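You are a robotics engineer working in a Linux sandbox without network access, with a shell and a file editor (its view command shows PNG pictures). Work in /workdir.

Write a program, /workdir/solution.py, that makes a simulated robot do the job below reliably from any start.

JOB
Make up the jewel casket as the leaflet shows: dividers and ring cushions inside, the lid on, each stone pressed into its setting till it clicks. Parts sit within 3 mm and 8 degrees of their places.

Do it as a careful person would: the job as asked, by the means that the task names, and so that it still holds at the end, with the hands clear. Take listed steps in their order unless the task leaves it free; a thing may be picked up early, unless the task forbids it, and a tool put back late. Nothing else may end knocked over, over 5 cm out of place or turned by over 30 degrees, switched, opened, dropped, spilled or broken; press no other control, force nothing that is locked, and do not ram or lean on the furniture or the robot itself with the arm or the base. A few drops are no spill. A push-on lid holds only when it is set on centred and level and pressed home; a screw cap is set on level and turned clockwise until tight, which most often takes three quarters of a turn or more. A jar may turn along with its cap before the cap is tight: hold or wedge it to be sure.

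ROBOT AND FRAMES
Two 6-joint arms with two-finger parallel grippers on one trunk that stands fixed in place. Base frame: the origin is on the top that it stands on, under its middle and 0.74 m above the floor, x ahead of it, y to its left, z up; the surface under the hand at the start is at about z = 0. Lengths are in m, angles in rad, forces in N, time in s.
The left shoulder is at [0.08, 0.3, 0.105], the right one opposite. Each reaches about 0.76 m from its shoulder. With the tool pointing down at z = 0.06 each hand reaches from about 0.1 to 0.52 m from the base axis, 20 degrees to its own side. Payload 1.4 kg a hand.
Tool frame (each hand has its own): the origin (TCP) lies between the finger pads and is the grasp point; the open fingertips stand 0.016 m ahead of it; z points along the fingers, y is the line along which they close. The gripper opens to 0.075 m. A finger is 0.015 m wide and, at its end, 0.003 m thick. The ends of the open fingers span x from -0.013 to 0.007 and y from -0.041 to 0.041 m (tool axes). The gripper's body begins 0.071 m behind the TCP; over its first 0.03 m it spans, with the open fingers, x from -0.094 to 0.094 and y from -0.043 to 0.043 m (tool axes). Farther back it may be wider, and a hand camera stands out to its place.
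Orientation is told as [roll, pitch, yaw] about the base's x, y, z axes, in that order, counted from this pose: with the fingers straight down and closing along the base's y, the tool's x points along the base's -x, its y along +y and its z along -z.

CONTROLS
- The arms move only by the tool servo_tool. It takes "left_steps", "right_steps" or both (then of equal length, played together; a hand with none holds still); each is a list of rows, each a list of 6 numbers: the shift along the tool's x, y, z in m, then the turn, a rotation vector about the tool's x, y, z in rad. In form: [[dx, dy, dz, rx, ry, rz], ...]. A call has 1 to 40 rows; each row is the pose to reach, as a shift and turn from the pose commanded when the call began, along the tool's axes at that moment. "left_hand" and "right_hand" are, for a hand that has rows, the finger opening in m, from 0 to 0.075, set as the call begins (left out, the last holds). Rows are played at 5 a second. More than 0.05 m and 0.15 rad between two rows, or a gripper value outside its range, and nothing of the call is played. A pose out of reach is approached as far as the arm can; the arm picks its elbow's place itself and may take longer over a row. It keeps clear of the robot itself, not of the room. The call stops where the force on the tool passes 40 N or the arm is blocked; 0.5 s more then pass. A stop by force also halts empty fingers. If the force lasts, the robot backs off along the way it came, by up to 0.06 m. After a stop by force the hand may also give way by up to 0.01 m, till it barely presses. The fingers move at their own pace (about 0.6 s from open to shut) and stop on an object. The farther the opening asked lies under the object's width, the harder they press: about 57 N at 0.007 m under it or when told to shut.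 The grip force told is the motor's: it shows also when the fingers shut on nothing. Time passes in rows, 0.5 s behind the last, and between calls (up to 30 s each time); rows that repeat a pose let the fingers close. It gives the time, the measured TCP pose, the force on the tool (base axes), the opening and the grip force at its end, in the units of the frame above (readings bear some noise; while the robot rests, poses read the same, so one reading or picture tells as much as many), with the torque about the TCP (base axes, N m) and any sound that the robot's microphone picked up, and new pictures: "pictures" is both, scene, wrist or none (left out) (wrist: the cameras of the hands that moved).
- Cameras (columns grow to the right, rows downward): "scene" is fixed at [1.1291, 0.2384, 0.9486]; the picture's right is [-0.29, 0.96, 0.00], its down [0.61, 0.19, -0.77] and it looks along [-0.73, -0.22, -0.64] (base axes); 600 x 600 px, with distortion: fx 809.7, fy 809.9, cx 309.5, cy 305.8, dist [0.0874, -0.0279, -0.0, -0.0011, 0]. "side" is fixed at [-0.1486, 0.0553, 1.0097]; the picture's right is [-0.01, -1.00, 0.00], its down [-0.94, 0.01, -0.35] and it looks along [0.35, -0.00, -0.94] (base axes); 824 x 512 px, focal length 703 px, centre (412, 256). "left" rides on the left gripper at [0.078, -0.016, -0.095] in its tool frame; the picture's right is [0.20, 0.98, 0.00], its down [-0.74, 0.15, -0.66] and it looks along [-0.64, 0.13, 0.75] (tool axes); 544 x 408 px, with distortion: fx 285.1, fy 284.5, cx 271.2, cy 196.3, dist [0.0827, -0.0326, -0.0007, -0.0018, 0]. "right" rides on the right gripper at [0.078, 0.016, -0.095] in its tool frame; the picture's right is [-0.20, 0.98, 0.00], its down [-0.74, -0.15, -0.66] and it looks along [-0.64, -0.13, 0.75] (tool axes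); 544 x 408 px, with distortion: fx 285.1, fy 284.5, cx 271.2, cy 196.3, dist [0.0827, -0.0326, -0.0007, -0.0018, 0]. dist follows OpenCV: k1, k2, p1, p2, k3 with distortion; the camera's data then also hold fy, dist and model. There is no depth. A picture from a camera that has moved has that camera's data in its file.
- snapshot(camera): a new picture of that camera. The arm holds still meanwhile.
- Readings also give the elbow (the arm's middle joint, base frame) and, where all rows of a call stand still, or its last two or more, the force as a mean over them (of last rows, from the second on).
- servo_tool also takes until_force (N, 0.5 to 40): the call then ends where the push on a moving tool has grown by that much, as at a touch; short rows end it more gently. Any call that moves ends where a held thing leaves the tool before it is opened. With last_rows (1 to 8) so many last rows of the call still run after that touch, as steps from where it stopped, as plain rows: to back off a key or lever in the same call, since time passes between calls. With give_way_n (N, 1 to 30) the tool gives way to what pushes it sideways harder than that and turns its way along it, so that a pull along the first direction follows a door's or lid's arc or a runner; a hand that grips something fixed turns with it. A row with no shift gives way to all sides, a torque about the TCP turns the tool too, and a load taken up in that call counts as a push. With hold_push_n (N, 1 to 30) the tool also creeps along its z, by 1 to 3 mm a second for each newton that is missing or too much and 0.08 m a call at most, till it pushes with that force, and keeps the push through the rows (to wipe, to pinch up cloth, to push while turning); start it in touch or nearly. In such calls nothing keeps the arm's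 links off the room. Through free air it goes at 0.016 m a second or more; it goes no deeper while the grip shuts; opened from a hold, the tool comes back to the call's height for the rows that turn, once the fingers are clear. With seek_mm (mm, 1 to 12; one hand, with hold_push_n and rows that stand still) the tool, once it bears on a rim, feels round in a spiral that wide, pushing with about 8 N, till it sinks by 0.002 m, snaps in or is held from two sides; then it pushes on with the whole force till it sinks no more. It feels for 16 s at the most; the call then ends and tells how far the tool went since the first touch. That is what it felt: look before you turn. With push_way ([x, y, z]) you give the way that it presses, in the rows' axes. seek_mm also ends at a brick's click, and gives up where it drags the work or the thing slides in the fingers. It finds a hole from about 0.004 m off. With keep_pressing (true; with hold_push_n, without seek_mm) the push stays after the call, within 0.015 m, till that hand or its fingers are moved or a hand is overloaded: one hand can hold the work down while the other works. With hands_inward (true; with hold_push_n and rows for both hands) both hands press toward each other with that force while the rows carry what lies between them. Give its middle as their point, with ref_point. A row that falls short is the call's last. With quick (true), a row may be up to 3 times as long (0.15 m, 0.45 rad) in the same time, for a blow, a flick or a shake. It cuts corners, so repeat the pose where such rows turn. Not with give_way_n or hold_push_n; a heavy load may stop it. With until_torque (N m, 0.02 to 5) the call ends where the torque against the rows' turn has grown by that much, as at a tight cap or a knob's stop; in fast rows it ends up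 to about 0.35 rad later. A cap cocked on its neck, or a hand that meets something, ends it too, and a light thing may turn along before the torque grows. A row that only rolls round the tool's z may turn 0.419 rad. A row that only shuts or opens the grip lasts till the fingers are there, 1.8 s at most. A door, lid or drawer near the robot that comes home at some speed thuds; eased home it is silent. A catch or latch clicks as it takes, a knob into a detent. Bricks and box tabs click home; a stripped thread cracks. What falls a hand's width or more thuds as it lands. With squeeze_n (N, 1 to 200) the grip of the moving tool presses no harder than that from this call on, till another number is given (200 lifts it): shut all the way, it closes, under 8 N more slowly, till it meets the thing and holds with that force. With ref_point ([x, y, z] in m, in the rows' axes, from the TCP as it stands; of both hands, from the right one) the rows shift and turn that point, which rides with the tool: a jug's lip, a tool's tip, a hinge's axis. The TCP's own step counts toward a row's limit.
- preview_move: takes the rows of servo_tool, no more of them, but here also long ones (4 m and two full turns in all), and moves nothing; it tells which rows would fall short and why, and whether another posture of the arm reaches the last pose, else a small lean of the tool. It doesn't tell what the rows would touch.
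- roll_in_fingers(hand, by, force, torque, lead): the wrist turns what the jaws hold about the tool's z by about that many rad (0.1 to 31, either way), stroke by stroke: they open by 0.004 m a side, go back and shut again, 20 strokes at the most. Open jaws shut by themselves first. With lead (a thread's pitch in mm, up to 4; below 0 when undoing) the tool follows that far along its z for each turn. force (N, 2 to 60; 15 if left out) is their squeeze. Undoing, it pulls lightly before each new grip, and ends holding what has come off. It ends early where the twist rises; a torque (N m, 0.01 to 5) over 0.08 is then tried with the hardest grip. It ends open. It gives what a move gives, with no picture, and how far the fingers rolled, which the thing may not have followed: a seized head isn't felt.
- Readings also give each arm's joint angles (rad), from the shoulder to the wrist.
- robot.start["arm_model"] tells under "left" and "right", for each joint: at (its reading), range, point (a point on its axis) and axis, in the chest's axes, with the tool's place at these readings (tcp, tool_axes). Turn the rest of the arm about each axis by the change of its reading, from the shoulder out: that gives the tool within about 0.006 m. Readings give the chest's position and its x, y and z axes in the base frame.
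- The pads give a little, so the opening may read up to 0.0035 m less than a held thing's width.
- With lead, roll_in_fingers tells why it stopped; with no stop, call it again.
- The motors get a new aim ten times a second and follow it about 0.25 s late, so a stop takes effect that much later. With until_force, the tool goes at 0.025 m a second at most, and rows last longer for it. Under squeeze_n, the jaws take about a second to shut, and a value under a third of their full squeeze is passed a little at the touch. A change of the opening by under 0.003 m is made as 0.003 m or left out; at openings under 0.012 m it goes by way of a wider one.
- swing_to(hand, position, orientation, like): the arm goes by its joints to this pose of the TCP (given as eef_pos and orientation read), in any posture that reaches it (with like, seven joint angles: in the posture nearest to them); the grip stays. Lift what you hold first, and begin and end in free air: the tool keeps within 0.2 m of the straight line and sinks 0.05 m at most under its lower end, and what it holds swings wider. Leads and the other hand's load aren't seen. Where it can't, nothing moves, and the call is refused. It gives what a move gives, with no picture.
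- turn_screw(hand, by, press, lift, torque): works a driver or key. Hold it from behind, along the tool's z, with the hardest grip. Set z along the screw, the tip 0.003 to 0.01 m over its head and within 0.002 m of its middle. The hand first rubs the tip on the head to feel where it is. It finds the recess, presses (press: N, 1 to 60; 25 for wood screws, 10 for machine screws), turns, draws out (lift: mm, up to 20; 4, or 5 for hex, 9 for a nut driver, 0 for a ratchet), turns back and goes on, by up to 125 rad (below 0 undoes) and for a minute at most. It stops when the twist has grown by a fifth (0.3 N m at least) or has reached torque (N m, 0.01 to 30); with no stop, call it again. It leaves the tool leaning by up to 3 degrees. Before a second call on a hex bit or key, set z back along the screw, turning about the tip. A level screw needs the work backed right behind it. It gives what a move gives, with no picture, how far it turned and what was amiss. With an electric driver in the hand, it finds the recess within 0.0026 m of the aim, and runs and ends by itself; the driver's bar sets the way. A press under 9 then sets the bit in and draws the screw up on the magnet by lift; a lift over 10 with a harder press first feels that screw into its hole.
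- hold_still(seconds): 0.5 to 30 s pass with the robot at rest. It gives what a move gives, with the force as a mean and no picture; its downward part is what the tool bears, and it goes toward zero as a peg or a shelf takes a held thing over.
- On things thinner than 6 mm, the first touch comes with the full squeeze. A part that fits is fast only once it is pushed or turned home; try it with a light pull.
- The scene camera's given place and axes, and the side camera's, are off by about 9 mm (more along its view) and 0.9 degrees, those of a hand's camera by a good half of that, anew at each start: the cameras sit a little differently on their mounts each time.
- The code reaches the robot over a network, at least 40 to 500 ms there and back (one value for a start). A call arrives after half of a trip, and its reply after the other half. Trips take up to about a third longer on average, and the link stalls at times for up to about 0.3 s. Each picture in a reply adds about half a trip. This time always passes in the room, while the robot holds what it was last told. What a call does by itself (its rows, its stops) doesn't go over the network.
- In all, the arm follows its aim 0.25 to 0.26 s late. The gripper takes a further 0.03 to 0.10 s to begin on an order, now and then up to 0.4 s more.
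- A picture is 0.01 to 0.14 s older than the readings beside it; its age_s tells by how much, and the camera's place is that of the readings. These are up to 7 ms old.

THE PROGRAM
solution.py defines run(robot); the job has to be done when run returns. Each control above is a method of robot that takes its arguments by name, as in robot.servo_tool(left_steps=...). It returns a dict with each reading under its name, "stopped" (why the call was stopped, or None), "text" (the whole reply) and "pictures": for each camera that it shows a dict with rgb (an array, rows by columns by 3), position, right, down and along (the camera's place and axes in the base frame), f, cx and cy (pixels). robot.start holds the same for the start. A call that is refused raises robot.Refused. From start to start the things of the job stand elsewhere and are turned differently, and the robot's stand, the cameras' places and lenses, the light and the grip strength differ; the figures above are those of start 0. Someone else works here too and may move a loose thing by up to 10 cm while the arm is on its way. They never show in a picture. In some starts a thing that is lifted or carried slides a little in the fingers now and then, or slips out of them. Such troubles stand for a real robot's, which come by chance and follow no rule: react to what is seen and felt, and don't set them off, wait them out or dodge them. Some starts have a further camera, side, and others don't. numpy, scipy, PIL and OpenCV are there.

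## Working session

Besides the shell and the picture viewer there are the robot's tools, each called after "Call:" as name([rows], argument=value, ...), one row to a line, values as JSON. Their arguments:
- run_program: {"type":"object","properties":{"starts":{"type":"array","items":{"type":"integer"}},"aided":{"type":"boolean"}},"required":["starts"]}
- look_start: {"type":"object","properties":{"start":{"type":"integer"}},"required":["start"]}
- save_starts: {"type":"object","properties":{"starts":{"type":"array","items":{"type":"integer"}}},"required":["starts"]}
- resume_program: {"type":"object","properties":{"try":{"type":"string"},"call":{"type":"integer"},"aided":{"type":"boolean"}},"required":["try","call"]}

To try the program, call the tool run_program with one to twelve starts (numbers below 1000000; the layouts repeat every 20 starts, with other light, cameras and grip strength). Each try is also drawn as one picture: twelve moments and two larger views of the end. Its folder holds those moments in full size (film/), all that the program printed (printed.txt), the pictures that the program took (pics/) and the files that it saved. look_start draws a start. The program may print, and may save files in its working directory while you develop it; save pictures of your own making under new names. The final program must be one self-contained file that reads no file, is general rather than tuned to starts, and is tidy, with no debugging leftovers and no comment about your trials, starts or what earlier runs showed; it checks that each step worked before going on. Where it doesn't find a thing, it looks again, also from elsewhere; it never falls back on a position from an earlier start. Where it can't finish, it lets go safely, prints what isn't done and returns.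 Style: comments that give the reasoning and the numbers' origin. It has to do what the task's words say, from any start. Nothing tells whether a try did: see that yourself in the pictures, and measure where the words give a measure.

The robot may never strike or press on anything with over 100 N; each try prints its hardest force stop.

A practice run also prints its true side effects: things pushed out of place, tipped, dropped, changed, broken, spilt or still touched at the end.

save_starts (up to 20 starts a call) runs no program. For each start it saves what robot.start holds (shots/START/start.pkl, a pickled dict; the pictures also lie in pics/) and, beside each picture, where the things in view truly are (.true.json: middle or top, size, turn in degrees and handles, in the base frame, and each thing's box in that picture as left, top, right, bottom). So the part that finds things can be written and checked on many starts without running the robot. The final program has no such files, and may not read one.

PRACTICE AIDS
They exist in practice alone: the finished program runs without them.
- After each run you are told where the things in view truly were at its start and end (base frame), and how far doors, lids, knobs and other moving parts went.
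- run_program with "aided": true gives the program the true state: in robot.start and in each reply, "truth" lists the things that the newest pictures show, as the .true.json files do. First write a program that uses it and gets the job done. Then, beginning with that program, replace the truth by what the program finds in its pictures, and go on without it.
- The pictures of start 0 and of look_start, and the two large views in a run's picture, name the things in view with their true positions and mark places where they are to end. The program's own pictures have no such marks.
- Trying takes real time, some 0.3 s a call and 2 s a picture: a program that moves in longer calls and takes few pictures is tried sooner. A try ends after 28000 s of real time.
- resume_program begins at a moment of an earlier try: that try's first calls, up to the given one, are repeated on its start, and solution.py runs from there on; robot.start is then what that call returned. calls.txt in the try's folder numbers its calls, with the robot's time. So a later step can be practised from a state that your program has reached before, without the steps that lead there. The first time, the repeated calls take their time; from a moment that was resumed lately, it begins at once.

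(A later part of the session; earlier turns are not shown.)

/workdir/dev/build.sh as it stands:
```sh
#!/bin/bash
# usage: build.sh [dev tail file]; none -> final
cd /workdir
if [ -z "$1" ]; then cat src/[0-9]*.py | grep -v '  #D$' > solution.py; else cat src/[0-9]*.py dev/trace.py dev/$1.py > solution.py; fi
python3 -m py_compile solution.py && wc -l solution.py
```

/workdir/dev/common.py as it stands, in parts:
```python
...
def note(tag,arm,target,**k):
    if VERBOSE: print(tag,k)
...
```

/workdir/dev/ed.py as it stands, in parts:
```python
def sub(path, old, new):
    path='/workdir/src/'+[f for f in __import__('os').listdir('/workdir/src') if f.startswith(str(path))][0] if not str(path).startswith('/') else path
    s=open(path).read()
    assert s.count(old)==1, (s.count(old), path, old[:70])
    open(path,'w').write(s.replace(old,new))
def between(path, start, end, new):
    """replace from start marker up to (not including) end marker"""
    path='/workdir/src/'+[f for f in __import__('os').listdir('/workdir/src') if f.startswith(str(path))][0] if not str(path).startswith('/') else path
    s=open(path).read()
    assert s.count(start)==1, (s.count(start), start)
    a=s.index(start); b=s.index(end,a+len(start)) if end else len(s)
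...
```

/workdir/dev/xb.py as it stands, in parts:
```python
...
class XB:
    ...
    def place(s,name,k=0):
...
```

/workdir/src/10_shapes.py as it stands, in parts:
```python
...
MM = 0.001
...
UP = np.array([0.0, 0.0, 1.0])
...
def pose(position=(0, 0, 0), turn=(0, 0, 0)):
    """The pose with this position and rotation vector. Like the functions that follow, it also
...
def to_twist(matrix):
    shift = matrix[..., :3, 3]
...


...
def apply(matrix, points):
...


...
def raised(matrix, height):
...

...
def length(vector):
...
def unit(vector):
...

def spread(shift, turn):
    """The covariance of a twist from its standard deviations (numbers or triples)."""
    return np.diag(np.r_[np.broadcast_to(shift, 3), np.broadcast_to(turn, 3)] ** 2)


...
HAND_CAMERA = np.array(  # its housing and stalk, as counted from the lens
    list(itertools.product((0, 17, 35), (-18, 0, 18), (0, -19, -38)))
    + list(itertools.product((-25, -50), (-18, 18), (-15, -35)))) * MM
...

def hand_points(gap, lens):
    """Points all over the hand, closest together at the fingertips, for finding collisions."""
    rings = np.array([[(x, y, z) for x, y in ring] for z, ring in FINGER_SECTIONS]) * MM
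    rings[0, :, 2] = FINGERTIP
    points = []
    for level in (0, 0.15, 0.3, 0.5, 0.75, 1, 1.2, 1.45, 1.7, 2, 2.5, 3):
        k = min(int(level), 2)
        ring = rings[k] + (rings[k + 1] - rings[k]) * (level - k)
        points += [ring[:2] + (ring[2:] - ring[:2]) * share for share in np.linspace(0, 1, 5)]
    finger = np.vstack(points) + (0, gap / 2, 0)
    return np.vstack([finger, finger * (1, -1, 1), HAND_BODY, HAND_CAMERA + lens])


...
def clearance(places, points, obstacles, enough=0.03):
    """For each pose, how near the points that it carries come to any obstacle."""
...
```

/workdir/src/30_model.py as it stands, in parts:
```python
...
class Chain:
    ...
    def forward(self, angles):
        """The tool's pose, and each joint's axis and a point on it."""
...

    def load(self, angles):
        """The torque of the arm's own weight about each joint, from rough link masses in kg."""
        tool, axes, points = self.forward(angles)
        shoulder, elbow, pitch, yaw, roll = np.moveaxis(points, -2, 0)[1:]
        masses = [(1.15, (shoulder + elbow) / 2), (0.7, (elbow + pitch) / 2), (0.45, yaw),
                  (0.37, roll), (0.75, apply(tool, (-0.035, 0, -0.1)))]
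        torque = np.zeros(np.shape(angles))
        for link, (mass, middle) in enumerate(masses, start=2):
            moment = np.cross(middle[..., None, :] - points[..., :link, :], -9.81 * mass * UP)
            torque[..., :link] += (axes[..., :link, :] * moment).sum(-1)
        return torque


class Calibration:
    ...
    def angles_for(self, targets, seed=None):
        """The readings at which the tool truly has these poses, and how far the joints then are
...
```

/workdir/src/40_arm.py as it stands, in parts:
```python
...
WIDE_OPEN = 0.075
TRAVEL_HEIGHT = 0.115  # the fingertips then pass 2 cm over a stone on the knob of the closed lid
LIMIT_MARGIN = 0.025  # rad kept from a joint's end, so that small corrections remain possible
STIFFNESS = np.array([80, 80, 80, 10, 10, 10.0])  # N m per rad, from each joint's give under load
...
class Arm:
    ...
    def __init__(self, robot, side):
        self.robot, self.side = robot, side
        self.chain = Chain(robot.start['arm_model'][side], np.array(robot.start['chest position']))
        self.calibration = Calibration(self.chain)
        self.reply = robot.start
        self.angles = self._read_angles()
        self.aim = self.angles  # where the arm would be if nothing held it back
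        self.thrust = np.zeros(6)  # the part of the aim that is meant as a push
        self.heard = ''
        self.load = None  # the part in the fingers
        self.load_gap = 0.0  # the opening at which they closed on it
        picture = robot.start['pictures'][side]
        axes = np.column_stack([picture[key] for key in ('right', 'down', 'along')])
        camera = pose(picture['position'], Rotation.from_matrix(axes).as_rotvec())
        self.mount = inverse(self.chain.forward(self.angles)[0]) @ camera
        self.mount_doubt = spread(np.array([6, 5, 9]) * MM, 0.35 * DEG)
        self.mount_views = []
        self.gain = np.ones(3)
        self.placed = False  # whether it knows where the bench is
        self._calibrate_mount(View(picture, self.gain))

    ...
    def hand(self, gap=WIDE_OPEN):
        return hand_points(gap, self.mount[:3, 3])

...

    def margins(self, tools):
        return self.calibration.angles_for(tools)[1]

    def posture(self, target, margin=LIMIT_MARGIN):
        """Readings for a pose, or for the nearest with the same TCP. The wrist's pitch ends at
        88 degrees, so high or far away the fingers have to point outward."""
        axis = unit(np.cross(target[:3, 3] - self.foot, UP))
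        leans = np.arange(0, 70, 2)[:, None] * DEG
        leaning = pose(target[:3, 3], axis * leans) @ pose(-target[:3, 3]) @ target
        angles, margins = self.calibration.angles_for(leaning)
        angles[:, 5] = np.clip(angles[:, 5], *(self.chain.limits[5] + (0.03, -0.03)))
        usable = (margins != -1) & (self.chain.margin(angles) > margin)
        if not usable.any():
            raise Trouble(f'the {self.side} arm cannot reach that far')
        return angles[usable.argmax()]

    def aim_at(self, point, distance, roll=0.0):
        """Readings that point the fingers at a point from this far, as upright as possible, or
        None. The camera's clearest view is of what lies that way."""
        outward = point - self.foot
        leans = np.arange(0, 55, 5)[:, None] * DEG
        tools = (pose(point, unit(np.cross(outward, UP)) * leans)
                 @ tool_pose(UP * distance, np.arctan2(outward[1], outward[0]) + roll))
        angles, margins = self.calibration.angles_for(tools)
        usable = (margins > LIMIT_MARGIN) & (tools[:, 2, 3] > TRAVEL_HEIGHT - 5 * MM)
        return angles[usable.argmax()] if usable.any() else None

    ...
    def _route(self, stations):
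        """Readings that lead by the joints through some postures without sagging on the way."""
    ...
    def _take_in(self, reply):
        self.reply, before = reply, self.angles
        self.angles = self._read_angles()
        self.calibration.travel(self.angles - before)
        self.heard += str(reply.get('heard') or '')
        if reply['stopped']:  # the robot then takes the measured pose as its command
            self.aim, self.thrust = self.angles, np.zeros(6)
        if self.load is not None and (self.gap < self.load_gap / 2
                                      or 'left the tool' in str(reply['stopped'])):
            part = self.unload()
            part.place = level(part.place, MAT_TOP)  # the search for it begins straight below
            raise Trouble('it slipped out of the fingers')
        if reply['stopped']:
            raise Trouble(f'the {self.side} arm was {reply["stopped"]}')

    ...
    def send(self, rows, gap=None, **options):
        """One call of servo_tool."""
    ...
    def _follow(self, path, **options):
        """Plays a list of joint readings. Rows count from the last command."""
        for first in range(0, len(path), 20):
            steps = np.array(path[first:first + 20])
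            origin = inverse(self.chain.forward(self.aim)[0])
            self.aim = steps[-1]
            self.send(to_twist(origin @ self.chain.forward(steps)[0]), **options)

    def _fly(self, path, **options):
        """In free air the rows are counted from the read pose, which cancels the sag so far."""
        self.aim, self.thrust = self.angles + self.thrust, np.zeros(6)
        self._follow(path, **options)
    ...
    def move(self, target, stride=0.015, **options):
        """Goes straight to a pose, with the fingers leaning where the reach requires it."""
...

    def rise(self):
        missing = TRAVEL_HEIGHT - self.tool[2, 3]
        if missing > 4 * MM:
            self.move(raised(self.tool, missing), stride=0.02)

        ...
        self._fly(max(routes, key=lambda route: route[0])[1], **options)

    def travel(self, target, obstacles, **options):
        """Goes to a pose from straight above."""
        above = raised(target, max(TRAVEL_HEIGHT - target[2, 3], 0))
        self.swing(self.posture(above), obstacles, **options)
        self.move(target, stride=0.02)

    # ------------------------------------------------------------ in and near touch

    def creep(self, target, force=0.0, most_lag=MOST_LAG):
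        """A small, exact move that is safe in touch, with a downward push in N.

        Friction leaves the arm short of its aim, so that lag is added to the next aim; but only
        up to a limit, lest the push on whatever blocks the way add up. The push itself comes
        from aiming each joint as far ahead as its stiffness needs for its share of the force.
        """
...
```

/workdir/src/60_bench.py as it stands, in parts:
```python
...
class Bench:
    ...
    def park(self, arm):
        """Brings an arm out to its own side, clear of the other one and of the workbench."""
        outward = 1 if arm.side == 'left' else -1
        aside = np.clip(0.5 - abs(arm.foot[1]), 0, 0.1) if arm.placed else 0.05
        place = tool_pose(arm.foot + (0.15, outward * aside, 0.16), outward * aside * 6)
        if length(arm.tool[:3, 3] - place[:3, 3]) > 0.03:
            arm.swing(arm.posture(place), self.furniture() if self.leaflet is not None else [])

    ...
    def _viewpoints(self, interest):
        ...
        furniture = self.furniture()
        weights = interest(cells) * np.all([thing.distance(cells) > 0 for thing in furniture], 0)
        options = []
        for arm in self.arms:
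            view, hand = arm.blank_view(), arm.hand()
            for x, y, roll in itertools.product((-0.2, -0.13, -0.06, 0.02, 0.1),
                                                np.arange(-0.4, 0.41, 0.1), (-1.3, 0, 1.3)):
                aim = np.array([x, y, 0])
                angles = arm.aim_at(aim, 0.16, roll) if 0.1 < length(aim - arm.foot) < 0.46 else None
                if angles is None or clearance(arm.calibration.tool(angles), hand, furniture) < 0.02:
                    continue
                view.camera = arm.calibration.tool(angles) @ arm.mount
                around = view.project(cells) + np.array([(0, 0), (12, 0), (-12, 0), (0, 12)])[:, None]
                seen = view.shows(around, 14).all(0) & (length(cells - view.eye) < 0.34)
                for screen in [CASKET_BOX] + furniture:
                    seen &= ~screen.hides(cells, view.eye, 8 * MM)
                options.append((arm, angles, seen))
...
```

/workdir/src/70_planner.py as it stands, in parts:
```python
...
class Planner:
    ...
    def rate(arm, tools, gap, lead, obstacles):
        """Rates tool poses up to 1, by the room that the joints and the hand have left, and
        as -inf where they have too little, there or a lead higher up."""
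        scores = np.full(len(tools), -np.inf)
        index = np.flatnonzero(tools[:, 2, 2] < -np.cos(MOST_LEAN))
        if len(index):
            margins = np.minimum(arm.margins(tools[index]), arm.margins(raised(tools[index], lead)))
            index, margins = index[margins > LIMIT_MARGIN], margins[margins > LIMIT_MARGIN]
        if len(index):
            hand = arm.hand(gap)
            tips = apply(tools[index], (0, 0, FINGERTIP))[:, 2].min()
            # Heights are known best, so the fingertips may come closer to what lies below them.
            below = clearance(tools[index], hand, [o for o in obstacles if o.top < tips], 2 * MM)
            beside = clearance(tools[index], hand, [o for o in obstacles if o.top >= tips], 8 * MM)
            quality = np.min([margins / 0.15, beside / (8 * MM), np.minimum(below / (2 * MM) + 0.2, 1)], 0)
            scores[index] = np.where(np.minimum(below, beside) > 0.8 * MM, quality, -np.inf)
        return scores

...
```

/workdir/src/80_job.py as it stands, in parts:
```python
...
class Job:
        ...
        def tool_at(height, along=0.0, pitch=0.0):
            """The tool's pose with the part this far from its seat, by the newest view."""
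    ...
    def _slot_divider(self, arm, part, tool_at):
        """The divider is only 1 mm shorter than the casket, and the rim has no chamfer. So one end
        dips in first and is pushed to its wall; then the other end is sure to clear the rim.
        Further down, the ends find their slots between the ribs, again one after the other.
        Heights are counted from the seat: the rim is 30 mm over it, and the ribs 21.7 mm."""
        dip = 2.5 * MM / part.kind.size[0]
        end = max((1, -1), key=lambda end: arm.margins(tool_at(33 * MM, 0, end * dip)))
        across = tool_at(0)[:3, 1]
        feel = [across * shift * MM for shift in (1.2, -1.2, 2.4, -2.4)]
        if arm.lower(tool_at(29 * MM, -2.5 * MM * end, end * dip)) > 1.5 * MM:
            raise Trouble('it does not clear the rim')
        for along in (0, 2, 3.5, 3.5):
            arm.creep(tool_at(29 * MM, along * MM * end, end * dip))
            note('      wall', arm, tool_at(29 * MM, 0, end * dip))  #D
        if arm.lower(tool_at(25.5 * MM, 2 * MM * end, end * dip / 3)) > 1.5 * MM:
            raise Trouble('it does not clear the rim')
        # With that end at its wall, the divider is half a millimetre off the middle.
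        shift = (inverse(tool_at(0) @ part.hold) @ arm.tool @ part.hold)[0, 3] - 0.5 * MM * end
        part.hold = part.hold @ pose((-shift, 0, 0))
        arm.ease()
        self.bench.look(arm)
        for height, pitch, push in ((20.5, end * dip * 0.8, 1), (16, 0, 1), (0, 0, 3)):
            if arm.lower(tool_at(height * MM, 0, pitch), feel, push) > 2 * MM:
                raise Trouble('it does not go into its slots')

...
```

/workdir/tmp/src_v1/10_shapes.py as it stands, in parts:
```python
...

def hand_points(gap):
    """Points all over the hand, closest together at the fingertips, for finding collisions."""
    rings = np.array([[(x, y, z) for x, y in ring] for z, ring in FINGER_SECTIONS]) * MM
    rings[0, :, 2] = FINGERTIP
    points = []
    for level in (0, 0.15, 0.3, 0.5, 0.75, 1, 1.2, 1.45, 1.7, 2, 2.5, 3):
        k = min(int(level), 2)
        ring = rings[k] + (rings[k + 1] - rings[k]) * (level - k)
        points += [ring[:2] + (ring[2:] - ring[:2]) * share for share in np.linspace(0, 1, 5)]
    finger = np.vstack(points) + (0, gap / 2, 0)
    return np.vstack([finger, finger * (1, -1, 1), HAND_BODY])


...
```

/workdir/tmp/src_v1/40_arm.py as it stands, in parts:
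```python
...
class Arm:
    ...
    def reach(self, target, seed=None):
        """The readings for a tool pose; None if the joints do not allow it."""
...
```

```bash
cd /workdir && python3 - <<'EOF'
import sys; sys.path.insert(0,'dev')
from ed import *
sub(10,'''def spread(''','''def distance_to_segment(points, start, end):
    way = end - start
    share = np.clip(((points - start) * way).sum(-1) / ((way * way).sum(-1) + 1e-12), 0, 1)
    return length(points - start - share[..., None] * way)


def spread(''')
sub(30,'''    def load(self, angles):''','''    def room(self, angles, skin, lens):
        """How far some points of the hand and its camera stay from the arm's own base plate,
        shoulder and upper arm. The robot ends a move where they would meet; the sizes are fitted
        to where preview_move says so, within about 6 mm."""
        tool, _, points = self.forward(angles)
        plate = self.points[0] * (1, 1, 0) + np.array([(0, -78, 22), (0, 78, 22)]) * MM
        shoulder, elbow = points[..., 1:2, :], points[..., 2:3, :]
        hand = apply(tool, np.vstack([skin, lens + np.array([4, 0, -15]) * MM]))
        thickness = np.r_[np.zeros(len(skin)), 19 * MM]
        return np.min([(distance_to_segment(hand, start, end) - thickness).min(-1) - radius * MM
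                       for start, end, radius in ((*plate, 45), (shoulder, shoulder, 50),
                                                  (shoulder, elbow, 34))], 0)

    def load(self, angles):''')
sub(10,"def hand_points(gap, lens):","def hand_points(gap):")
sub(10,"HAND_BODY, HAND_CAMERA + lens])","HAND_BODY])")
sub(40,"        return hand_points(gap, self.mount[:3, 3])","        return np.vstack([hand_points(gap), HAND_CAMERA + self.mount[:3, 3]])")
sub(40,"""        self.mount_doubt = spread(""","""        self.stated_lens = self.mount[:3, 3]
        self.mount_doubt = spread(""")
sub(40,"LIMIT_MARGIN = 0.025","FREE_RADIUS = 0.165  # from the arm's first axis; nearer, a rolling hand may meet the shoulder\nLIMIT_MARGIN = 0.025")
between(40,"    def margins(self","    def posture(",'''    def reach(self, tools, gap=WIDE_OPEN):
        """Readings for some poses, and the margin that the arm has left there: the least that a
        joint can still turn, or 4 mrad for each mm between the hand and the arm itself."""
        angles, margins = self.calibration.angles_for(tools)
        near = (margins > 0) & (length((tools[:, :3, 3] - self.foot)[:, :2]) < 0.24)
        room = self.chain.room(angles[near], hand_points(gap), self.stated_lens)
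        margins[near] = np.minimum(margins[near], 4 * room)
        return angles, margins

''')
sub(40,"""        angles, margins = self.calibration.angles_for(tools)
        usable = (margins > LIMIT_MARGIN) & (tools""","""        angles, margins = self.reach(tools)
        usable = (margins > LIMIT_MARGIN) & (tools""")
sub(70,"margins = np.minimum(arm.margins(tools[index]), arm.margins(raised(tools[index], lead)))",
"margins = np.minimum(*(arm.reach(raised(tools[index], up), gap)[1] for up in (0, lead)))")
sub(80,"end = max((1, -1), key=lambda end: arm.margins(tool_at(33 * MM, 0, end * dip)))",
"end = max((1, -1), key=lambda end: arm.reach(tool_at(33 * MM, 0, end * dip)[None])[1][0])")
sub(40,"""        if reply['stopped']:  # the robot then takes the measured pose as its command
""","""        self.fell_short = any('out of reach' in key for key in reply)
        if reply['stopped'] or self.fell_short:  # the command then ends where the arm does
""")
sub(40,"""        self.heard = ''
""","""        self.heard = ''
        self.fell_short = False
""")
sub(40,"""            self.send(to_twist(origin @ self.chain.forward(steps)[0]), **options)
""","""            self.send(to_twist(origin @ self.chain.forward(steps)[0]), **options)
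            if self.fell_short:
                note('  short', None, None, text=self.reply['text'].split('arm can: ')[-1][:130])  #D
                break
""")
between(40,"    def rise(self","    # ------------------------------------------------------------ in and near",'''    def _station(self, place):
        """The nearest pose at which the hand can swing and roll freely."""
        outward = (place[:3, 3] - self.foot) * (1, 1, 0)
        return pose(unit(outward) * max(FREE_RADIUS - length(outward), 0)
                    + UP * max(TRAVEL_HEIGHT - place[2, 3], 0)) @ place

    def rise(self):
        station = self._station(self.tool)
        shift = station[:3, 3] - self.tool[:3, 3]
        if length(shift[:2]) > 4 * MM and self.tool[2, 3] < 0.045:  # still among the parts
            self.move(raised(self.tool, 20 * MM))
        if length(shift) > 4 * MM:
            self.move(station, stride=0.02)

    def swing(self, angles, obstacles, **options):
        """Goes to a posture above all that lies on the bench. The joints' own way is an arc; if
        that comes near something tall, the hand goes by a point nearer to the shoulder."""
        self.rise()
        hand = self.hand()
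        halfway = self.calibration.tool((self.angles + angles) / 2)
        inward = unit((self.foot - halfway[:3, 3]) * (1, 1, 0))
        routes = []
        for detour in (0, 0.04, 0.08, -0.05):
            via = self._station(pose(inward * detour + UP * 0.02) @ halfway)
            path = self._route([self.posture(via)] * (detour != 0) + [angles])
            room = clearance(self.calibration.tool(np.array(path)), hand, obstacles)
            routes.append((room.min(), path))
            if room.min() > min(0.015, room[0], room[-1]) - MM:
                break
        self._fly(max(routes, key=lambda route: route[0])[1], **options)

    def travel(self, target, obstacles, **options):
        """Goes to a pose from above."""
        self.swing(self.posture(self._station(target)), obstacles, **options)
        self.move(target, stride=0.02)

''')
sub(60,"arm.foot + (0.15, outward * aside, 0.16)","arm.foot + (FREE_RADIUS, outward * aside, 0.16)")
sub(60,"if 0.1 < length(aim - arm.foot) < 0.46 else None","if 0.13 < length(aim - arm.foot) < 0.46 else None")
EOF
grep -n "margins(" src/*; bash dev/build.sh full; python3 dev/dry.py 0 1 5 2 4
```

```text
2380 solution.py
0 sh:l0(0.4) sh:l0(0.4) tu:r6(0.6) tu:l0(0.4) ca:r0(0.5) ca:r36(-1.6)>t0>r0(0.5) am:r54(-0.1)>t11>r0(1.0) 11s
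1 sh:r0(0.4) sh:l6(0.2) cu:l12(0.7) cu:l18(0.6) tu:l18(-0.2) tu:l0(0.6) ca:r18(-0.1) ca:r0(0.4) 9s
5 sh:r0(0.4) sh:r0(0.4) cu:l18(0.6) tu:NOPICKFAIL tu:r0(0.4) ca:l6(-0.4) ca:r0(0.3) 9s
2 sh:l0(0.4) sh:l0(0.4) cu:l36(0.4)>t0>l0(0.9) tu:l72(-0.3)>t30>l0(1.0) tu:r6(0.1) ca:l0(0.5) ca:r0(0.4) 11s
4 sh:l0(0.4) sh:l0(0.4) cu:l60(-0.3)>t17>l0(0.9) tu:l12(0.6) ca:r0(0.4) ca:r48(-1.1)>t5>r0(0.5) la:r0(-0.0) la:r138(-1.5)>t96>r48(0.0)>t9>r0(0.9) 16s
```

```bash
cd /workdir; ls src dev; wc -l src/*
```

```text
dev:
ba.py
build.sh
common.py
data.py
dry.py
e1.py
ed.py
edge.py
err2.py
errm.py
explib.py
fing.py
fric.py
full.py
geo.py
kin0.py
lg.py
logtail.py
mont.py
pics.py
poses.py
replay.py
selfc.py
selffit.py
snaps.py
tr.sh
trace.py
x.py
x1.py
x2.py
x3.py
xb.py

src:
10_shapes.py
20_vision.py
25_blobs.py
30_model.py
40_arm.py
50_parts.py
60_bench.py
70_planner.py
80_job.py
   268 src/10_shapes.py
   297 src/20_vision.py
   139 src/25_blobs.py
   179 src/30_model.py
   331 src/40_arm.py
   344 src/50_parts.py
   280 src/60_bench.py
   197 src/70_planner.py
   297 src/80_job.py
  2332 total
```

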